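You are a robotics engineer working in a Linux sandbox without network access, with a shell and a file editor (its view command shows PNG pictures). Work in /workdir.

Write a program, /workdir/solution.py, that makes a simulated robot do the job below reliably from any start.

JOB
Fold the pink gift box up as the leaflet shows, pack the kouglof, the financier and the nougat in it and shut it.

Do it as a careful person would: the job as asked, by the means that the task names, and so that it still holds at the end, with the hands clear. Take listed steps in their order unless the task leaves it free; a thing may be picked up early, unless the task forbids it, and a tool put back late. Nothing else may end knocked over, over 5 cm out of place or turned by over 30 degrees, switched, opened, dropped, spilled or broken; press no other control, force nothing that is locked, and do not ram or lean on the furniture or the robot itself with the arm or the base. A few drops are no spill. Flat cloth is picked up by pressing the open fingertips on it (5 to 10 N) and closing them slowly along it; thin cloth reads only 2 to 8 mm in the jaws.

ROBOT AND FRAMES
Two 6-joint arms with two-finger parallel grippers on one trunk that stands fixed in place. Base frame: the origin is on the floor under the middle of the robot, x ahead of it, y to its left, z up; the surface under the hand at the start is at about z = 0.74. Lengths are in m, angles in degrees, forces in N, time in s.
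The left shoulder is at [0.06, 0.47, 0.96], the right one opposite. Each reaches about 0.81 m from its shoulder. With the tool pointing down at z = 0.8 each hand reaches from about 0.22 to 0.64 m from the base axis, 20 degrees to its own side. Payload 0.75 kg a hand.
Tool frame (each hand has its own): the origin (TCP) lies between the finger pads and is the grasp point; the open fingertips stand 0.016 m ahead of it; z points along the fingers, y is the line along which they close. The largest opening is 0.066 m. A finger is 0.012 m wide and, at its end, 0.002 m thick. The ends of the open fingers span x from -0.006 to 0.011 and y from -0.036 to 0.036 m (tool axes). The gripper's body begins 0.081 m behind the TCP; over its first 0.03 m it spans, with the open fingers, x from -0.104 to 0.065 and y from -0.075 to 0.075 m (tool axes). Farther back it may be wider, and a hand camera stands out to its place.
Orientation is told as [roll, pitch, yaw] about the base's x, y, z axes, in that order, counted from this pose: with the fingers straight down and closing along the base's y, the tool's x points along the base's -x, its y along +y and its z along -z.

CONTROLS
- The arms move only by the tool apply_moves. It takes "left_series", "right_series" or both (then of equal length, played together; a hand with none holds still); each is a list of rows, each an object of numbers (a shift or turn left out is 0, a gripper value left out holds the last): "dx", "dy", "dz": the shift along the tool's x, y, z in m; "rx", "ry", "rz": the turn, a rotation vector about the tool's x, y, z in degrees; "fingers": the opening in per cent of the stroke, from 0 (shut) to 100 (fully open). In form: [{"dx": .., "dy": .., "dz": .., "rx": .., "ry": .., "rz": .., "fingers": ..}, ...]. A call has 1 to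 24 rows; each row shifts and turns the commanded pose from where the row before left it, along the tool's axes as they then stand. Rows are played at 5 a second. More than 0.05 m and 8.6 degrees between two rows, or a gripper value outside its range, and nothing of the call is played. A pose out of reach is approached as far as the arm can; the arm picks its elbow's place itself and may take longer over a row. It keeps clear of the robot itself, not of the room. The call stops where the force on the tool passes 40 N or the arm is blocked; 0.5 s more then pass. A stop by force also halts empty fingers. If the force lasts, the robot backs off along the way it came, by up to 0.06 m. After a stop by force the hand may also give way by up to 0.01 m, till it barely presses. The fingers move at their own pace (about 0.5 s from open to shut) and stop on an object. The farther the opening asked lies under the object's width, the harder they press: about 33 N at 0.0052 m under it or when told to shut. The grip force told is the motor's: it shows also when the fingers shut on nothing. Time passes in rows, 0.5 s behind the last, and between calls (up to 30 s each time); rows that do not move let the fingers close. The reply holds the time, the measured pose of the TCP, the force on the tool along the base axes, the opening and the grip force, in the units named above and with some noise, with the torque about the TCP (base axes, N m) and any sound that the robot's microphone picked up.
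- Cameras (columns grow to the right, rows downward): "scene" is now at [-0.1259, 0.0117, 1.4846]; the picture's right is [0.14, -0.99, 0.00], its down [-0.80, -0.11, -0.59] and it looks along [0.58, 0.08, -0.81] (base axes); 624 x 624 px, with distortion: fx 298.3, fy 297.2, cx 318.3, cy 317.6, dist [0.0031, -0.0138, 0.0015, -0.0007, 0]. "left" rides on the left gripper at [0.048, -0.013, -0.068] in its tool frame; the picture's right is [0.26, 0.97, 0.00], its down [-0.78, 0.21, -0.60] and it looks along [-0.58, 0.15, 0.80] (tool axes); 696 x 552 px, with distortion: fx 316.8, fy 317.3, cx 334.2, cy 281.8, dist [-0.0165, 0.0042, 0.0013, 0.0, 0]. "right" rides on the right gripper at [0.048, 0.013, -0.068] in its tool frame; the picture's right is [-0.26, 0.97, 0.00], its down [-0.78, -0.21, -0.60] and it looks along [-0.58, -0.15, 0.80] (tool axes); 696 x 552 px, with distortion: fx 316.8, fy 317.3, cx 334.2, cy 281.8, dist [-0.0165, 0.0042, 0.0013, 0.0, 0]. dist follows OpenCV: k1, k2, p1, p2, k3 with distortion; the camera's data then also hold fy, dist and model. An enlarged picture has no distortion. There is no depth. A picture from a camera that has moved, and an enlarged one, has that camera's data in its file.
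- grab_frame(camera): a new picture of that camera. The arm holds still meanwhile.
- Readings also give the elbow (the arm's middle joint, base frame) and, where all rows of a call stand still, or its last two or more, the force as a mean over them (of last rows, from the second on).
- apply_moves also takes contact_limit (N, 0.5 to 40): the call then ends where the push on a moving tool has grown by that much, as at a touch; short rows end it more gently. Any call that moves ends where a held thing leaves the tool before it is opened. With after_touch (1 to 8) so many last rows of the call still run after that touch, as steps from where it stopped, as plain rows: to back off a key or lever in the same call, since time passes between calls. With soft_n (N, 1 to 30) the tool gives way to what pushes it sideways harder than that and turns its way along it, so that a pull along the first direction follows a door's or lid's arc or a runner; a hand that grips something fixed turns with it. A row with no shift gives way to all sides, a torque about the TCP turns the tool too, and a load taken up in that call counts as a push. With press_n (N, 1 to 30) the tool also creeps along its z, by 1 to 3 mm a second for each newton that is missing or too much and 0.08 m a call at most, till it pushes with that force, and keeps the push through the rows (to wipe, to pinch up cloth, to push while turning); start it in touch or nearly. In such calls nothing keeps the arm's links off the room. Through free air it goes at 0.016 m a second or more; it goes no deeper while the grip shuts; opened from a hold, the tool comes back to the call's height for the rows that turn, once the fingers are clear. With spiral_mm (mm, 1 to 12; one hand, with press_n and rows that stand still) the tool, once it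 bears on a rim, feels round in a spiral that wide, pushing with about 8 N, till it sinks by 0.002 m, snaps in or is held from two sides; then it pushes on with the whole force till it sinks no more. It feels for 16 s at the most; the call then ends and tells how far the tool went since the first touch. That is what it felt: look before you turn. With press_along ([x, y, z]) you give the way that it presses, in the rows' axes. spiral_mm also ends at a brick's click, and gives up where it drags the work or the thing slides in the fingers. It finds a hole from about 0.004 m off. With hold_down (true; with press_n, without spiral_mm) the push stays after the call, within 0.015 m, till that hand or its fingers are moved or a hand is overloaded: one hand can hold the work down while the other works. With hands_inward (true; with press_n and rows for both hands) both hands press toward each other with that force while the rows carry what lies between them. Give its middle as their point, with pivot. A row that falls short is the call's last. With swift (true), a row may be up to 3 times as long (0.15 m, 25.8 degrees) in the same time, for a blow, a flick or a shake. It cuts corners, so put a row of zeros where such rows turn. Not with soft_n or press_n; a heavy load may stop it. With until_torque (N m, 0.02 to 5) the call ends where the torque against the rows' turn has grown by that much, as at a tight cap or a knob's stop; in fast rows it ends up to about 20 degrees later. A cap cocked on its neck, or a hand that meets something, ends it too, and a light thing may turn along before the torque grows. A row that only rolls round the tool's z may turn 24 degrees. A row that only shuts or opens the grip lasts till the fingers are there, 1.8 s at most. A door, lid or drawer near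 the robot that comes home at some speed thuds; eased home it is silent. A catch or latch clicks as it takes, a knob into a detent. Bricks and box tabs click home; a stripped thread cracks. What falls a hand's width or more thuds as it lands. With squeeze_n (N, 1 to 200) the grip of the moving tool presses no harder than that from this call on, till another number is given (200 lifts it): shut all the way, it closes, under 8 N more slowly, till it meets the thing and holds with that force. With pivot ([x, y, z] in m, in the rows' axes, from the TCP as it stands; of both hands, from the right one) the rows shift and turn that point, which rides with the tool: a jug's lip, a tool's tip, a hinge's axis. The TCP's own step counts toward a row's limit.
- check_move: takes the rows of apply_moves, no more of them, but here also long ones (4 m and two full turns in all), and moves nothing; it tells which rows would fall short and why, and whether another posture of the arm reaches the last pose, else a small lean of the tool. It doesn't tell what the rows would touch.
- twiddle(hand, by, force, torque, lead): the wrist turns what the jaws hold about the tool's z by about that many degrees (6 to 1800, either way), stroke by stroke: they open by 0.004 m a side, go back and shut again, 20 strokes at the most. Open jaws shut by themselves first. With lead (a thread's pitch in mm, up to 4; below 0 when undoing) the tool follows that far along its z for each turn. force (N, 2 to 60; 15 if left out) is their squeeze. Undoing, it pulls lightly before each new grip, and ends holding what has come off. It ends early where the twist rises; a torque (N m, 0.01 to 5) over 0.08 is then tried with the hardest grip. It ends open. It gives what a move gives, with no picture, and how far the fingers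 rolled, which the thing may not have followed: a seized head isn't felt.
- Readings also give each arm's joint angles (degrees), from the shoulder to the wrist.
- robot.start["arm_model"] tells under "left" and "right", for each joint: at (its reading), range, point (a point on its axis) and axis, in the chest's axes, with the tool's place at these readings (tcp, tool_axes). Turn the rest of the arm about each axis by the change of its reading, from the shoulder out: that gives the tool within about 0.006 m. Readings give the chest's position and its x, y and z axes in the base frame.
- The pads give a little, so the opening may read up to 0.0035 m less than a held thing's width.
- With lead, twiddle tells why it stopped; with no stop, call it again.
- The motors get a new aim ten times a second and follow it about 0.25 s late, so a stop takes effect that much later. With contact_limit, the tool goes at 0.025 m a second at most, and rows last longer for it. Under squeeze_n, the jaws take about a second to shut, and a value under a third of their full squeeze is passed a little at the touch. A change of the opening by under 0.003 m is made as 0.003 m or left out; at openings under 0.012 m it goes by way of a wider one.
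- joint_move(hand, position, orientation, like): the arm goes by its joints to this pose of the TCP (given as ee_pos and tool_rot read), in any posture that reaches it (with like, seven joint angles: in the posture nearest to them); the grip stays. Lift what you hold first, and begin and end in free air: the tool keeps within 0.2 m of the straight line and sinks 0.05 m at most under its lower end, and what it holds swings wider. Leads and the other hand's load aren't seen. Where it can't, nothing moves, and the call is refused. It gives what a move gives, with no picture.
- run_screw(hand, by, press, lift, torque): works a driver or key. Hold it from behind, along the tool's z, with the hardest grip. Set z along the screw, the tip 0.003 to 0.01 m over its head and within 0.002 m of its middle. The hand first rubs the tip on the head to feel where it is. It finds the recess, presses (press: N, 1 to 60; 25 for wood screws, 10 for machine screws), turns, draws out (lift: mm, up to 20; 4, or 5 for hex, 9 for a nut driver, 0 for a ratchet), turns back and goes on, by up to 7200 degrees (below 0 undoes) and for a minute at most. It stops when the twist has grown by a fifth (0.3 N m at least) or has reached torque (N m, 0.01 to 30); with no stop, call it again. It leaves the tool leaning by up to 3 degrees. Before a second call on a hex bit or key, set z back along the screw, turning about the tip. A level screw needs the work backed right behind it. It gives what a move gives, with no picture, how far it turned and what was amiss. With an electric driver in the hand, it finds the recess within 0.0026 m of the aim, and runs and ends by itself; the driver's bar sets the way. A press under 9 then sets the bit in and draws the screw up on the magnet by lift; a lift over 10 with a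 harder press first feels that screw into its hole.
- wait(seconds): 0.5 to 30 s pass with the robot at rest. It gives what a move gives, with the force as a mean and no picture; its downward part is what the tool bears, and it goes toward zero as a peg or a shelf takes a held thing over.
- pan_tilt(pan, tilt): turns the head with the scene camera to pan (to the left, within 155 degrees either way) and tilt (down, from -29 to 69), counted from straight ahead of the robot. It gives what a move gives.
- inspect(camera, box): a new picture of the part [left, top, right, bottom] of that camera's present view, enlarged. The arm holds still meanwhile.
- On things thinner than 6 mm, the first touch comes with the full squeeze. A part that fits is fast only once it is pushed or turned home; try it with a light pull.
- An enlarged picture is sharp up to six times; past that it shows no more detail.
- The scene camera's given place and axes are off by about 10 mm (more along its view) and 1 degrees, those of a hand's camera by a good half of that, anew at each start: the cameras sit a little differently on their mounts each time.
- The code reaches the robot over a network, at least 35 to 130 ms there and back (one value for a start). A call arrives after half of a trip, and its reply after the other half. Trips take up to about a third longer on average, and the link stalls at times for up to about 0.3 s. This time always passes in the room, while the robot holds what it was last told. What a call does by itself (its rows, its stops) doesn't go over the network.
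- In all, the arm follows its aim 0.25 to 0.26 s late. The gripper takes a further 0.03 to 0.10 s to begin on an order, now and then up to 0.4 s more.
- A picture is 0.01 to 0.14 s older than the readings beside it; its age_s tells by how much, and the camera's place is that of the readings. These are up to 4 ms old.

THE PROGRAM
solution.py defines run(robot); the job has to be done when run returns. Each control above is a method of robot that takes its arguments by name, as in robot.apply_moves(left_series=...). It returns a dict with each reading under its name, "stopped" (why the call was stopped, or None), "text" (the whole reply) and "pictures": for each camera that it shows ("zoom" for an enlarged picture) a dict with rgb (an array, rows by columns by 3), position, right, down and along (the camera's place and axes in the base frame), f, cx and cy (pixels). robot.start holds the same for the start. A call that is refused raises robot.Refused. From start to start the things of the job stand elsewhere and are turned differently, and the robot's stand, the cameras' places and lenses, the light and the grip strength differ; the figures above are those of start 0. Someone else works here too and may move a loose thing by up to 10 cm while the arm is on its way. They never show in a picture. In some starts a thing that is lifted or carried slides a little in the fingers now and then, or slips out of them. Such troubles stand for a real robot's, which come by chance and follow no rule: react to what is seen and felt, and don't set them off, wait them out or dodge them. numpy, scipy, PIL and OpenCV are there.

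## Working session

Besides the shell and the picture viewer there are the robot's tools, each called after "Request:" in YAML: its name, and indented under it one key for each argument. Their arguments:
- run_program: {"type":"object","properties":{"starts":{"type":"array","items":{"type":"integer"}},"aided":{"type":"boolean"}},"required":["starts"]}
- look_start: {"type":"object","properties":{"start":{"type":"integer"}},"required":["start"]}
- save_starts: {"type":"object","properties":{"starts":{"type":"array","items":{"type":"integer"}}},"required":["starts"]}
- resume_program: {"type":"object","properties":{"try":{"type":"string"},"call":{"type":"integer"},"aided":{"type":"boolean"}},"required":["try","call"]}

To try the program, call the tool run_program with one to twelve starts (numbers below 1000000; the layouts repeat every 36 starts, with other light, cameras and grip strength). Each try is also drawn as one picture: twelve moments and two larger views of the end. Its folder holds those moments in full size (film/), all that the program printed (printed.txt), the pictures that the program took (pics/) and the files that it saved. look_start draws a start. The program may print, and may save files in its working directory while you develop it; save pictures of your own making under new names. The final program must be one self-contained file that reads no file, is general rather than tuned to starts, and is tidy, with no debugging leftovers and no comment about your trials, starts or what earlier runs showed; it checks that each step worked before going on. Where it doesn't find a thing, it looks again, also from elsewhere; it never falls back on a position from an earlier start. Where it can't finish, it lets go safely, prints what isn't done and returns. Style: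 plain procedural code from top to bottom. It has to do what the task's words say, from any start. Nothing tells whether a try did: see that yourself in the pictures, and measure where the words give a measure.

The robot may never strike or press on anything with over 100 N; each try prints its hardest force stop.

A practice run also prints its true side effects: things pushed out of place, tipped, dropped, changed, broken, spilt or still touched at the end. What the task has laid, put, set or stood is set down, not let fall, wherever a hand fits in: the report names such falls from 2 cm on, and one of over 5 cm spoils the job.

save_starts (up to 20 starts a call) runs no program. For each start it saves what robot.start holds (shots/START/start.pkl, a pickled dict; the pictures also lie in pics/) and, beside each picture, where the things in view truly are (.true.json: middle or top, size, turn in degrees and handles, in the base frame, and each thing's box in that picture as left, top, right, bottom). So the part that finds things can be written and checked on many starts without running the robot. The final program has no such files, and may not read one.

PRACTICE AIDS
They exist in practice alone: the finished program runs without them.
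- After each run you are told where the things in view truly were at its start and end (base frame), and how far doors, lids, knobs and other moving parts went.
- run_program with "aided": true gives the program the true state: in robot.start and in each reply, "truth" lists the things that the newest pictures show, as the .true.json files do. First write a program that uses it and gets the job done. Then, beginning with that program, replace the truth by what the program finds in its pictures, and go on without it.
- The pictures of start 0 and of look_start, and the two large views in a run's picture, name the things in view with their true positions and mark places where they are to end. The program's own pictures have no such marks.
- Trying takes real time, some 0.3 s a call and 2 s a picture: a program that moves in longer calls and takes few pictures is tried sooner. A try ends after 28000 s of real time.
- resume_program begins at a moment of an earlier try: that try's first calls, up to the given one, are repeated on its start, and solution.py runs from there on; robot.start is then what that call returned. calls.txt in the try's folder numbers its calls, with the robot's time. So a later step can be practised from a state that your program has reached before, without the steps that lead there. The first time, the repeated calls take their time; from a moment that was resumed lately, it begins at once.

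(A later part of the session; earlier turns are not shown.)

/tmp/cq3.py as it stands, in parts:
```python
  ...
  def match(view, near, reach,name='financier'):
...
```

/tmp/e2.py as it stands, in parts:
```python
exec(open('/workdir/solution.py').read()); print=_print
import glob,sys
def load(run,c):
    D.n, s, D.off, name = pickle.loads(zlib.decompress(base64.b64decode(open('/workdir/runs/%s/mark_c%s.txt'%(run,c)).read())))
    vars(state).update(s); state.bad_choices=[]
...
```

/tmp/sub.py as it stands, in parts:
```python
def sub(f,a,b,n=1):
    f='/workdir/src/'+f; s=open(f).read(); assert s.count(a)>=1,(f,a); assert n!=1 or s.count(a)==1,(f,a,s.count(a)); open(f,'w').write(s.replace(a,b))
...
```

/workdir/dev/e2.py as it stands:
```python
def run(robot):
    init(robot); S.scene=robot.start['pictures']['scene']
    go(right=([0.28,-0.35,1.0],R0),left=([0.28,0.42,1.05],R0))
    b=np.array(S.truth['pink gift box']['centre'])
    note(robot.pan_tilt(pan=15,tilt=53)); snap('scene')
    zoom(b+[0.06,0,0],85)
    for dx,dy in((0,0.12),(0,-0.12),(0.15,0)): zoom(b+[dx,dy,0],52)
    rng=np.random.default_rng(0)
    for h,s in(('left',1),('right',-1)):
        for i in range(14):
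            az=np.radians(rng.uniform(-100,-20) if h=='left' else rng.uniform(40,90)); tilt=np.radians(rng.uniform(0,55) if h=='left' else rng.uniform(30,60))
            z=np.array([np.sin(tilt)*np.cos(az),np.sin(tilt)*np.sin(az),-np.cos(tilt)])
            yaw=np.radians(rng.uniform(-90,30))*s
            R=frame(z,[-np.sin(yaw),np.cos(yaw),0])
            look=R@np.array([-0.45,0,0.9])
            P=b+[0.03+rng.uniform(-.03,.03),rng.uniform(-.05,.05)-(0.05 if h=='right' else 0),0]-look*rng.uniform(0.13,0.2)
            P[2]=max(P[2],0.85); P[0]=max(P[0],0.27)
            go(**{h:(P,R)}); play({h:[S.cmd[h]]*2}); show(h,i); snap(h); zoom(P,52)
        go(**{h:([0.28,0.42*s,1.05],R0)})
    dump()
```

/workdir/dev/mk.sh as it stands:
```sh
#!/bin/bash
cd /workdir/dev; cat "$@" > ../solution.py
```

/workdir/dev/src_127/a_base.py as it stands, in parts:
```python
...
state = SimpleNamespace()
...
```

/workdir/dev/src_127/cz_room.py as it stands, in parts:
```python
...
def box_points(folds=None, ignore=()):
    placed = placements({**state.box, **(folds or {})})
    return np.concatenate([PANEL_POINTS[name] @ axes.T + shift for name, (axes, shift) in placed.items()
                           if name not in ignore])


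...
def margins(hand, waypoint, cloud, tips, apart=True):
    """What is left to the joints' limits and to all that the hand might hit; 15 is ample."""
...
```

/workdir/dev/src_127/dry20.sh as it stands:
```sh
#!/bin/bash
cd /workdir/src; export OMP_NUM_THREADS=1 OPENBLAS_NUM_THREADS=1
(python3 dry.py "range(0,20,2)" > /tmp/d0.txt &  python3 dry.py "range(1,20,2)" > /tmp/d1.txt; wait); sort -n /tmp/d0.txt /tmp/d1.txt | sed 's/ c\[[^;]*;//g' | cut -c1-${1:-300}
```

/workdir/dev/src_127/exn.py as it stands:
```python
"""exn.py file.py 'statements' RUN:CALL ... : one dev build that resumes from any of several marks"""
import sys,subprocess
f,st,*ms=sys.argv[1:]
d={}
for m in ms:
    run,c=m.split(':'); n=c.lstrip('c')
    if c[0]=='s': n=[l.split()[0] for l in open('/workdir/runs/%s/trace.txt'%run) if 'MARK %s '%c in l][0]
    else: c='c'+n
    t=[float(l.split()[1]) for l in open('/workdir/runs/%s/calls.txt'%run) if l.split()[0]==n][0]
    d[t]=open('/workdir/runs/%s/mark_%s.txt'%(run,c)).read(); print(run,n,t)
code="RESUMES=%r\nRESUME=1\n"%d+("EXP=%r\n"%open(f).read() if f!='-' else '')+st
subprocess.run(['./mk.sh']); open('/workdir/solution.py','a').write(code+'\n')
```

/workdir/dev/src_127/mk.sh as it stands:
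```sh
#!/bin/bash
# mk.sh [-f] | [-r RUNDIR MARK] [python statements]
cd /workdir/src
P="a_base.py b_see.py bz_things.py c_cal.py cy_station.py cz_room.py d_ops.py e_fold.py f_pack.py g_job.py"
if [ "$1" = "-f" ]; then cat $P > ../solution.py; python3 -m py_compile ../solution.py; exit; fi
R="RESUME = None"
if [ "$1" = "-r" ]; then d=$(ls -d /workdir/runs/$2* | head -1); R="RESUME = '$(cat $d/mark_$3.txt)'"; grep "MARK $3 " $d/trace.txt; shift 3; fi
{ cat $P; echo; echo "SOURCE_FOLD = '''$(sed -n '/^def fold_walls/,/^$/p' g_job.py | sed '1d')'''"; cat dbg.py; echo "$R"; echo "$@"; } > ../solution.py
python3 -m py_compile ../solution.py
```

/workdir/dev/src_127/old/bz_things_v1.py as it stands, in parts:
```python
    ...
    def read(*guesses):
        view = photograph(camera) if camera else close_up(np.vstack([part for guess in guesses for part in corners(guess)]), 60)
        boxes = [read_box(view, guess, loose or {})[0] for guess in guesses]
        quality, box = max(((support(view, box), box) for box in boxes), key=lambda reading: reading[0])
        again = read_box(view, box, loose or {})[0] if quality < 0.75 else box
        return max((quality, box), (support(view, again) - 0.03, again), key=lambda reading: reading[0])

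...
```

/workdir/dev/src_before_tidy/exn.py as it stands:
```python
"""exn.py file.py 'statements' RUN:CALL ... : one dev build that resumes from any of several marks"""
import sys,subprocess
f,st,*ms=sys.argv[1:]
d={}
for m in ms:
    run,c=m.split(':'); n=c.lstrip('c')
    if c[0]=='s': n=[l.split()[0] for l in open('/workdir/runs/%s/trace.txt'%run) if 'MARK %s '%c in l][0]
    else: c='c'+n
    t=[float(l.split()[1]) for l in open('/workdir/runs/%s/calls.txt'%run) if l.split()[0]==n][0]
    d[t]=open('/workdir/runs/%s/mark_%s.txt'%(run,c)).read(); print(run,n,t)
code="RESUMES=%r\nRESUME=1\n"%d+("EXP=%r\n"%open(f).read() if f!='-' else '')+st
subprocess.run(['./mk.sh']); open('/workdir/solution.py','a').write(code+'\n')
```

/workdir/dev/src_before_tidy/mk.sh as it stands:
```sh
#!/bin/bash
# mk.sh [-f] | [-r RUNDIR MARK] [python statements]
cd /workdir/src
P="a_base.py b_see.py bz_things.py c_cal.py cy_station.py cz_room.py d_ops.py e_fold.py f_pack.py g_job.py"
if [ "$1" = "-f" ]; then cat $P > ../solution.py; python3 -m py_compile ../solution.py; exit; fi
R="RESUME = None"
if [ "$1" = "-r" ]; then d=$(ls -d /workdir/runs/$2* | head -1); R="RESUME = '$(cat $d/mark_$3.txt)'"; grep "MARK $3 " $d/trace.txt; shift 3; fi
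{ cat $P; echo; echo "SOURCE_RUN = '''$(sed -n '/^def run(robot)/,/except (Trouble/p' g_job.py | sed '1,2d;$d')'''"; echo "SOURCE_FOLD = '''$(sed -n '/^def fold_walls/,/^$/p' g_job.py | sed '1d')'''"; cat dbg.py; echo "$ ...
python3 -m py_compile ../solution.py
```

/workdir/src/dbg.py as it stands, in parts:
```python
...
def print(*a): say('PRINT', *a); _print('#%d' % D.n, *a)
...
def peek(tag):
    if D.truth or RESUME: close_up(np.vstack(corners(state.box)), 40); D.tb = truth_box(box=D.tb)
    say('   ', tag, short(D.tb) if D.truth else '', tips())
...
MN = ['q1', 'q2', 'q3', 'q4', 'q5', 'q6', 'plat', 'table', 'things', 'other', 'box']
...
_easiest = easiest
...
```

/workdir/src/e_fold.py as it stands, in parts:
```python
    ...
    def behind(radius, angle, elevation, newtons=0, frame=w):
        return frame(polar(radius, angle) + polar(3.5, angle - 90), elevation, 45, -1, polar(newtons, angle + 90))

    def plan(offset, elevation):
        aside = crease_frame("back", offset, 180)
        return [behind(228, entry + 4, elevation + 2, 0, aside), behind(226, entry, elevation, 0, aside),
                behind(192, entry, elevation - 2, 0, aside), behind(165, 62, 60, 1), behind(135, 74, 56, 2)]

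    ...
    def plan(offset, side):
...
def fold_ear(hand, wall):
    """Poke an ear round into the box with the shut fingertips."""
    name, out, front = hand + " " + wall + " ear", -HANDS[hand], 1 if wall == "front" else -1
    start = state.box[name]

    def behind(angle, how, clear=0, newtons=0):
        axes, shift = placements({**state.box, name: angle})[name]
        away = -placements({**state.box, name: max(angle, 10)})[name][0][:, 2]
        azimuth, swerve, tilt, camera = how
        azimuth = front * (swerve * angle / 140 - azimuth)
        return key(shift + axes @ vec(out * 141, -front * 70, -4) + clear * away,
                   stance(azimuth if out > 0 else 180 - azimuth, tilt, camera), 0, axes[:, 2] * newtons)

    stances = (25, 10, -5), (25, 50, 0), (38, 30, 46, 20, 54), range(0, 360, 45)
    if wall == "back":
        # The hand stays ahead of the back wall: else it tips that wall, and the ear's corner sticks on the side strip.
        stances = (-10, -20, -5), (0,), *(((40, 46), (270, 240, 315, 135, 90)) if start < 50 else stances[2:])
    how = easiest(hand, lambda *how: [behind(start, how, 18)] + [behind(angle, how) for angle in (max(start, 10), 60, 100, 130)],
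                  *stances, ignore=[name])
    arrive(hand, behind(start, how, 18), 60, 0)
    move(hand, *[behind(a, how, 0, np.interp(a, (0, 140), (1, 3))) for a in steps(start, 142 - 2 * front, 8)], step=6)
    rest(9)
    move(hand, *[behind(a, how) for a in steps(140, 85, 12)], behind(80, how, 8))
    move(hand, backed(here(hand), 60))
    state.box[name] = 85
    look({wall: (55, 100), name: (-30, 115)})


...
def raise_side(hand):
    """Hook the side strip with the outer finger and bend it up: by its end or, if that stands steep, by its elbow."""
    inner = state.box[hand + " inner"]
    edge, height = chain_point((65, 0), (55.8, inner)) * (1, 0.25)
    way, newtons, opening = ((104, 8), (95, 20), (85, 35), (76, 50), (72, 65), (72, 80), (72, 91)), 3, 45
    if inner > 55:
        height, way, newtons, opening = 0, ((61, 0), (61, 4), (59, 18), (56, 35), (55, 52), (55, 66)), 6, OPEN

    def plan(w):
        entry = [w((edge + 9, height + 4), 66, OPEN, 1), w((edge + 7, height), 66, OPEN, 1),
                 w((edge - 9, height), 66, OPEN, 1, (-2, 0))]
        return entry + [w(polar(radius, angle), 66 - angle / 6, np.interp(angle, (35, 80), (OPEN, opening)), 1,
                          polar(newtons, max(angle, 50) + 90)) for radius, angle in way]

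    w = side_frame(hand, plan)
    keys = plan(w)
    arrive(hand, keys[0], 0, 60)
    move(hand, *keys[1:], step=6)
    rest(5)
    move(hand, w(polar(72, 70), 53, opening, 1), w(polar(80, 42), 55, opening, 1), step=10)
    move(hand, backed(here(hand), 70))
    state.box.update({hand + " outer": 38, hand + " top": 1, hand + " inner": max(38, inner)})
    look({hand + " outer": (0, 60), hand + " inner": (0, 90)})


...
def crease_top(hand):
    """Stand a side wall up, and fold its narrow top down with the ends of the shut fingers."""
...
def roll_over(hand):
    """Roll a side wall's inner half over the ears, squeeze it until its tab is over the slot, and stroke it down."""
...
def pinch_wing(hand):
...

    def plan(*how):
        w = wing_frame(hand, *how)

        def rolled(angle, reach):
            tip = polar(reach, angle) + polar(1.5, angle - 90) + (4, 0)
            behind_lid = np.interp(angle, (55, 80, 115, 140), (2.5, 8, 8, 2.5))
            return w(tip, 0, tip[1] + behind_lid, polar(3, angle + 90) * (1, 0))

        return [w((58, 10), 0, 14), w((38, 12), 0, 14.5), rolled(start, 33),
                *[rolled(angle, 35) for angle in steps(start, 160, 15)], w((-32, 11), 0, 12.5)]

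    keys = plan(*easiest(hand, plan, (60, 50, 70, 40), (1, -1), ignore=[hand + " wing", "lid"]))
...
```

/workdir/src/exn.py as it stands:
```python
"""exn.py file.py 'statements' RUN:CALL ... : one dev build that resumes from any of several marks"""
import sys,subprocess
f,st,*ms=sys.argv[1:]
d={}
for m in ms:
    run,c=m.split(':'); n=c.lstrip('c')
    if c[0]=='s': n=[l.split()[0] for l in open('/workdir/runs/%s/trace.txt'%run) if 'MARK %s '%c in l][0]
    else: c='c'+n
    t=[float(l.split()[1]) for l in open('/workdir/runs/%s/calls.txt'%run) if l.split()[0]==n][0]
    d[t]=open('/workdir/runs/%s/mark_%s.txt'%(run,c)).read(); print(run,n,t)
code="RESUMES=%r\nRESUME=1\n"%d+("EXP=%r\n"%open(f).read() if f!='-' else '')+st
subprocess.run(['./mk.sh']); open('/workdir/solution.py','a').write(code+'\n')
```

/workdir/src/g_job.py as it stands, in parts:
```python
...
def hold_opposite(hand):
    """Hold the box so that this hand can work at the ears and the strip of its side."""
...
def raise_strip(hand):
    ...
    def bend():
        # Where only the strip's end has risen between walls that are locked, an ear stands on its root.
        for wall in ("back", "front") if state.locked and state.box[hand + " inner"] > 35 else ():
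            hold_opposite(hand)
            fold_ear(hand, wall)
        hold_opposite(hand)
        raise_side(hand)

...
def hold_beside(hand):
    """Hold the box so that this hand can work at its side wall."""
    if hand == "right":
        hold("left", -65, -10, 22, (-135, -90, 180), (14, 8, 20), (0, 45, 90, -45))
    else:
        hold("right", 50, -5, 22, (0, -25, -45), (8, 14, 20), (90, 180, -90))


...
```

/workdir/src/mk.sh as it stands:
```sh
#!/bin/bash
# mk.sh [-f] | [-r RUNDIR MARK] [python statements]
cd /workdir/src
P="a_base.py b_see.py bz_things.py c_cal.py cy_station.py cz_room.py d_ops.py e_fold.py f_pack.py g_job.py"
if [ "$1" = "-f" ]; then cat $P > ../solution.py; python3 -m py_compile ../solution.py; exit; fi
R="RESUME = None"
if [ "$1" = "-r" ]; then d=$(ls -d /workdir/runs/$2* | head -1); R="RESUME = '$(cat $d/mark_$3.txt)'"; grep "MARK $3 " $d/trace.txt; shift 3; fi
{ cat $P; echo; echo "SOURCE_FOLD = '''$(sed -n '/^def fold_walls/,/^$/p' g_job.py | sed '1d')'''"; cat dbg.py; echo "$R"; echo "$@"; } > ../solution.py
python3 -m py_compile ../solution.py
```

```bash
cd /workdir/src; sed -i 's/    if inner > 55:/    if inner > 35:/' e_fold.py; cat > /tmp/x.py <<'E'
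_mv=move
def move(hand,*keys,**o):
    if len(keys)>6:
        for i in range(0,len(keys),2):
            _mv(hand,*keys[i:i+2],**o); peek('k%d'%i)
        return
    _mv(hand,*keys,**o)
hand='left'
hold_opposite(hand)
raise_side(hand)
move=_mv
if state.box['left outer']<22:
  for wall_ in ('back','front'):
    hold_opposite(hand)
    fold_ear(hand,wall_)
  hold_opposite(hand)
  raise_side(hand)
hold_beside(hand); crease_top(hand); roll_over(hand)
E
python3 exn.py /tmp/x.py "QUIET=3000; D.trace=set()" 115_start27:557
```

```text
115_start27 557 960.2
```

Request:
resume_program:
  try: "115_start27"
  call: 557
  aided: true

```text
start 27: the program ran to its end; ended at 1070 s after 59 calls; force stops 0; side effects: wj parcel is still touched; wj parcel lid is still touched; picture: runs/136_start27/film.png
truly, at the start (base frame, m): pink gift box middle [0.339, 0.189, 0.741], turned -84.0 degrees; kouglof middle [0.433, -0.209, 0.755], turned -30.0 degrees; pink gift box inside top [0.343, 0.19, 0.743], turned -84.0 degrees; financier middle [0.473, -0.14, 0.753], turned -30.0 degrees; nougat middle [0.513, -0.07, 0.754], turned -30.0 degrees; pink gift box front wall middle [0.259, 0.18, 0.741], turned to 0.0 degrees (shut 90.0, open 0.0); pink gift box right inner wall middle [0.362, -0.011, 0.741], turned to 0.0 degrees (shut 90.0, open 0.0); pink gift box back wall middle [0.419, 0.199, 0.741], turned to -0.0 degrees (shut 90.0, open 0.0); pink gift box right front ear middle [0.275, 0.054, 0.741], turned to -0.0 degrees (shut 90.0, open 0.0); pink gift box right outer wall middle [0.355, 0.053, 0.741], turned to -0.0 degrees (shut 90.0, open 0.0); pink gift box right wall top middle [0.358, 0.021, 0.741], turned to -0.0 degrees (shut 90.0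, open 0.0); gold cake dish middle [0.473, -0.14, 0.744], turned -30.0 degrees; pink gift box left front ear middle [0.246, 0.307, 0.741], turned to -0.0 degrees (shut 90.0, open 0.0); pink gift box left outer wall middle [0.324, 0.326, 0.741], turned to -0.0 degrees (shut 90.0, open 0.0); pink gift box right back ear middle [0.432, 0.072, 0.741], turned to 0.0 degrees (shut 90.0, open 0.0); pink gift box left back ear middle [0.403, 0.325, 0.741], turned to 0.0 degrees (shut 90.0, open 0.0)
truly, at the end (base frame, m): pink gift box middle [0.327, 0.095, 0.741], turned -100.0 degrees; kouglof middle [0.433, -0.209, 0.755], turned -30.0 degrees; pink gift box inside top [0.331, 0.095, 0.743], turned -100.0 degrees; nougat middle [0.513, -0.07, 0.754], turned -30.0 degrees; pink gift box right inner wall middle [0.31, -0.005, 0.772], turned to 92.4 degrees (shut 90.0, open 0.0); pink gift box right outer wall middle [0.309, -0.012, 0.771], turned to 89.5 degrees (shut 90.0, open 0.0); pink gift box right front ear middle [0.28, -0.003, 0.769], turned to 89.4 degrees (shut 90.0, open 0.0); pink gift box right back ear middle [0.338, -0.013, 0.769], turned to 89.4 degrees (shut 90.0, open 0.0); pink gift box right wall top middle [0.309, -0.008, 0.8], turned to 86.9 degrees (shut 90.0, open 0.0); pink gift box left wall top middle [0.345, 0.199, 0.8], turned to 81.2 degrees (shut 90.0, open 0.0); pink gift box front wall middle [0.276, 0.104, 0.77], turned to 89.1 degrees (shut 90.0, open 0.0); pink gift box back wall middle [0.378, 0.087, 0.771], turned to 89.0 degrees (shut 90.0, open 0.0); pink gift box left lid wing middle [0.419, 0.199, 0.845], turned to -0.8 degrees (shut 90.0, open 0.0); pink gift box left inner wall middle [0.344, 0.195, 0.772], turned to 98.0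 degrees (shut 90.0, open 0.0); pink gift box left outer wall middle [0.345, 0.202, 0.771], turned to 89.6 degrees (shut 90.0, open 0.0); pink gift box left front ear middle [0.316, 0.204, 0.769], turned to 89.4 degrees (shut 90.0, open 0.0)
truly, parts that move: pink gift box front wall turns from 90 (shut) to 0 (open) degrees: 0 at the start, 0 to 89.1 on the way, 89.1 at the end; pink gift box right inner wall turns from 90 (shut) to 0 (open) degrees: 0 at the start, 0 to 92.4 on the way, 92.4 at the end; pink gift box back wall turns from 90 (shut) to 0 (open) degrees: -0 at the start, -0 to 89 on the way, 89 at the end; pink gift box right front ear turns from 90 (shut) to 0 (open) degrees: -0 at the start, -0 to 89.4 on the way, 89.4 at the end; pink gift box right outer wall turns from 90 (shut) to 0 (open) degrees: -0 at the start, -0 to 89.5 on the way, 89.5 at the end; pink gift box right wall top turns from 90 (shut) to 0 (open) degrees: -0 at the start, -0 to 86.9 on the way, 86.9 at the end; pink gift box left front ear turns from 90 (shut) to 0 (open) degrees: -0 at the start, -0 to 94.9 on the way, 89.4 at the end; pink gift box left outer wall turns from 90 (shut) to 0 (open) degrees: -0 at the start, -0 to 90.4 on the way, 89.6 at the end
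raise_side left
    k0 (329 100 -100) front 88 back 88 lid -23 flap 19 lfe 75 lbe 77 lo 6 li 47 rfe 89 rbe 90 ro 90 rt 87 ri 92 l[-186 -4 15 e -13 3 -0 F -12 -9 12 g66] r[32 0 2 e 2 -0 -1 F -4 1 25 g0]
    k2 (329 100 -100) lfe 95 lo 16 lt 3 l[-136 -6 22 e 4 0 2 F -3 2 -3 g66] r[32 -0 2 e 2 -0 -0 F -4 1 24 g0]
    k4 (329 100 -100) lfe 90 lbe 83 lo 46 l[-120 -7 54 e 6 -0 4 F -1 -0 -4 g66] r[32 -0 2 e 2 -0 -0 F -4 1 24 g0]
    k6 (329 100 -100) lbe 88 lo 75 l[-98 -7 75 e 6 -1 4 F -2 1 -3 g66] r[32 -0 2 e 2 -0 -0 F -4 1 24 g0]
    peak (329 100 -100)  l[-97 -7 76 e 7 -1 5 F -2 -1 -2 g66] r[32 -0 2 e 2 -0 -0 F -3 1 23 g0]
    look (329 100 -100) lo 41 | q 0.93 
    pressed r[53 -4 3 e 3 1 -1 F -4 1 21 g0]
crease_top left
    peak (327 97 -100) lo 90 lt 94 li 42 l[-103 -7 61 e 1 -1 -1 F -1 -1 25 g0] r[52 -4 2 e 3 1 -1 F -3 1 20 g0]
    look (327 97 -100) lbe 85 lo 51 lt 55 | q 0.97  lt 69!55 li 32!44
roll_over left
    plan l (-90,8,0,-6) | other 5
    heard: click
    look (327 95 -100) lbe 89 lo 90 lt 81 li 98 | q 0.97
```

```bash
cd /workdir/src; cat > /tmp/p.py <<'E'
exec(open('/tmp/sub.py').read())
sub('g_job.py','''        # Where only the strip's end has risen between walls that are locked, an ear stands on its root.
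        for wall in ("back", "front") if state.locked and state.box[hand + " inner"] > 35 else ():
            hold_opposite(hand)
            fold_ear(hand, wall)
''','')
sub('e_fold.py','''    stances = (25, 10, -5), (25, 50, 0), (38, 30, 46, 20, 54), range(0, 360, 45)
    if wall == "back":
        # The hand stays ahead of the back wall: else it tips that wall, and the ear's corner sticks on the side strip.
        stances = (-10, -20, -5), (0,), *(((40, 46), (270, 240, 315, 135, 90)) if start < 50 else stances[2:])
    how = easiest(hand, lambda *how: [behind(start, how, 18)] + [behind(angle, how) for angle in (max(start, 10), 60, 100, 130)],
                  *stances, ignore=[name])
''','''    def plan(*how):
        return [behind(start, how, 18)] + [behind(angle, how) for angle in (max(start, 10), 60, 100, 130)]

    azimuths, swerves, tilts, cameras = (25, 10, -5), (25, 50, 0), (38, 30, 46, 20, 54), range(0, 360, 45)
    if wall == "back":
        # The hand stays ahead of the back wall: else it tips that wall, and the ear's corner sticks on the side strip.
        azimuths, swerves = (-10, -20, -5), (0,)
        if start < 50:
            tilts, cameras = (40, 46), (270, 240, 315, 135, 90)
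    how = easiest(hand, plan, azimuths, swerves, tilts, cameras, ignore=[name])
''')
E
python3 /tmp/p.py; ./mk.sh "D.trace=set(); LAST=99"; ./dry20.sh 260 | sed 's/ s\[[^;]*;//g; s/ pack[^;]*;//g'
cat > /tmp/e4.py <<'E'
__name__='x'; exec(open('/tmp/e2.py').read())
def easiest(hand,plan,*ch,**o):
    best=_easiest(hand,plan,*ch,**o); keys=plan(*best)
    print(hand[0],str(best).replace(' ',''),' '.join('%s %.0f'%(n,v) for n,v in zip(MN,np.min([margins(hand,k,box_points(None,o.get('ignore',())),22) for k in keys],0)) if v<8),end=' | ')
    return best
for d in sorted(glob.glob('/workdir/runs/132_start*/trace.txt')):
    run=d.split('/')[-2]; seen=set()
    for l in open(d):
        m=re.match(r'\s*(\d+) fold_ear (\w+) back',l)
        if not m or m[2] in seen: continue
        seen.add(m[2]); load(run,m[1])
        try: _fold_ear(m[2],'back')
        except Got: pass
    print(run)
E
python3 /tmp/e4.py
```

```text
0 ; crease_top.r:r things 4 ; (24s)
1 ; (21s)
2 ; (21s)
3 ; crease_top.r:r things 3 ; (23s)
4 ; (23s)
5 ; (22s)
6 ; (23s)
7 ; (27s)
8 ; (22s)
9 ; (26s)
10 ; (23s)
11 ; (21s)
12 ; (20s)
13 ; (22s)
14 ; (20s)
15 ; crease_top.r:r things 1 ; (22s)
16 ; crease_top.r:r things 4 ; (23s)
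17 ; (25s)
18 ; crease_top.r:r things 1 ; crease_top.r:move r arrive things 1 ; (23s)
19 ; crease_top.r:r things 1 ; carry:r q6 2 ; carry:l box 4 ; (23s)
r (-5,0,40,315)  | l (-10,0,46,270)  | 132_start22
r (-5,0,40,315) box 5 | l (-10,0,46,270)  | 132_start29
132_start43
r (-10,0,46,270)  | l (-10,0,46,270)  | 132_start47
r (-10,0,46,240)  | l (-5,0,46,270)  | 132_start48
132_start50
r (-10,0,46,270)  | l (-10,0,46,270)  | 132_start55
r (-10,0,40,240) things 6 box 6 | l (-10,0,46,270)  | 132_start56
r (-5,0,40,315) box 6 | l (-5,0,46,270)  | 132_start58
r (-5,0,40,315) things 7 box 7 | l (-10,0,46,270)  | 132_start60
r (-20,0,40,270) box 7 | l (-5,0,46,270)  | 132_start63
r (-20,0,40,270) q5 7 box 7 | l (-5,0,46,270)  | 132_start65
```

```bash
cd /workdir/src; sed 's#/workdir/solution.py#/workdir/runs/132_start22/solution.py#' /tmp/e2.py > /tmp/e2b.py; sed 's#/tmp/e2.py#/tmp/e2b.py#' /tmp/e4.py > /tmp/e4b.py; python3 /tmp/e4b.py; ./mk.sh -f; cd ..; wc -l solution.py; awk 'length>130' solution.py; grep -n -i "say(\|peek\|debug\|trial\|open(" solution.py; python3 -m pyflakes solution.py 2>&1 | head; cp solution.py dev/solution_137.py; rm -rf dev/src_137; cp -r src dev/src_137
```

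```text
r (-5,0,40,315)  | l (-10,0,46,270)  | 132_start22
r (-5,0,40,315) box 5 | l (-10,0,46,270)  | 132_start29
132_start43
r (-10,0,46,270)  | l (-10,0,46,270)  | 132_start47
r (-10,0,46,240)  | l (-5,0,46,270)  | 132_start48
132_start50
r (-10,0,46,270)  | l (-10,0,46,270)  | 132_start55
r (-10,0,40,240) things 6 box 6 | l (-10,0,46,270)  | 132_start56
r (-5,0,40,315) box 6 | l (-5,0,46,270)  | 132_start58
r (-5,0,40,315) things 7 box 7 | l (-10,0,46,270)  | 132_start60
r (-20,0,40,270) box 7 | l (-5,0,46,270)  | 132_start63
r (-20,0,40,270) q5 7 box 7 | l (-5,0,46,270)  | 132_start65
2354 solution.py
python3.13: No module named pyflakes
```

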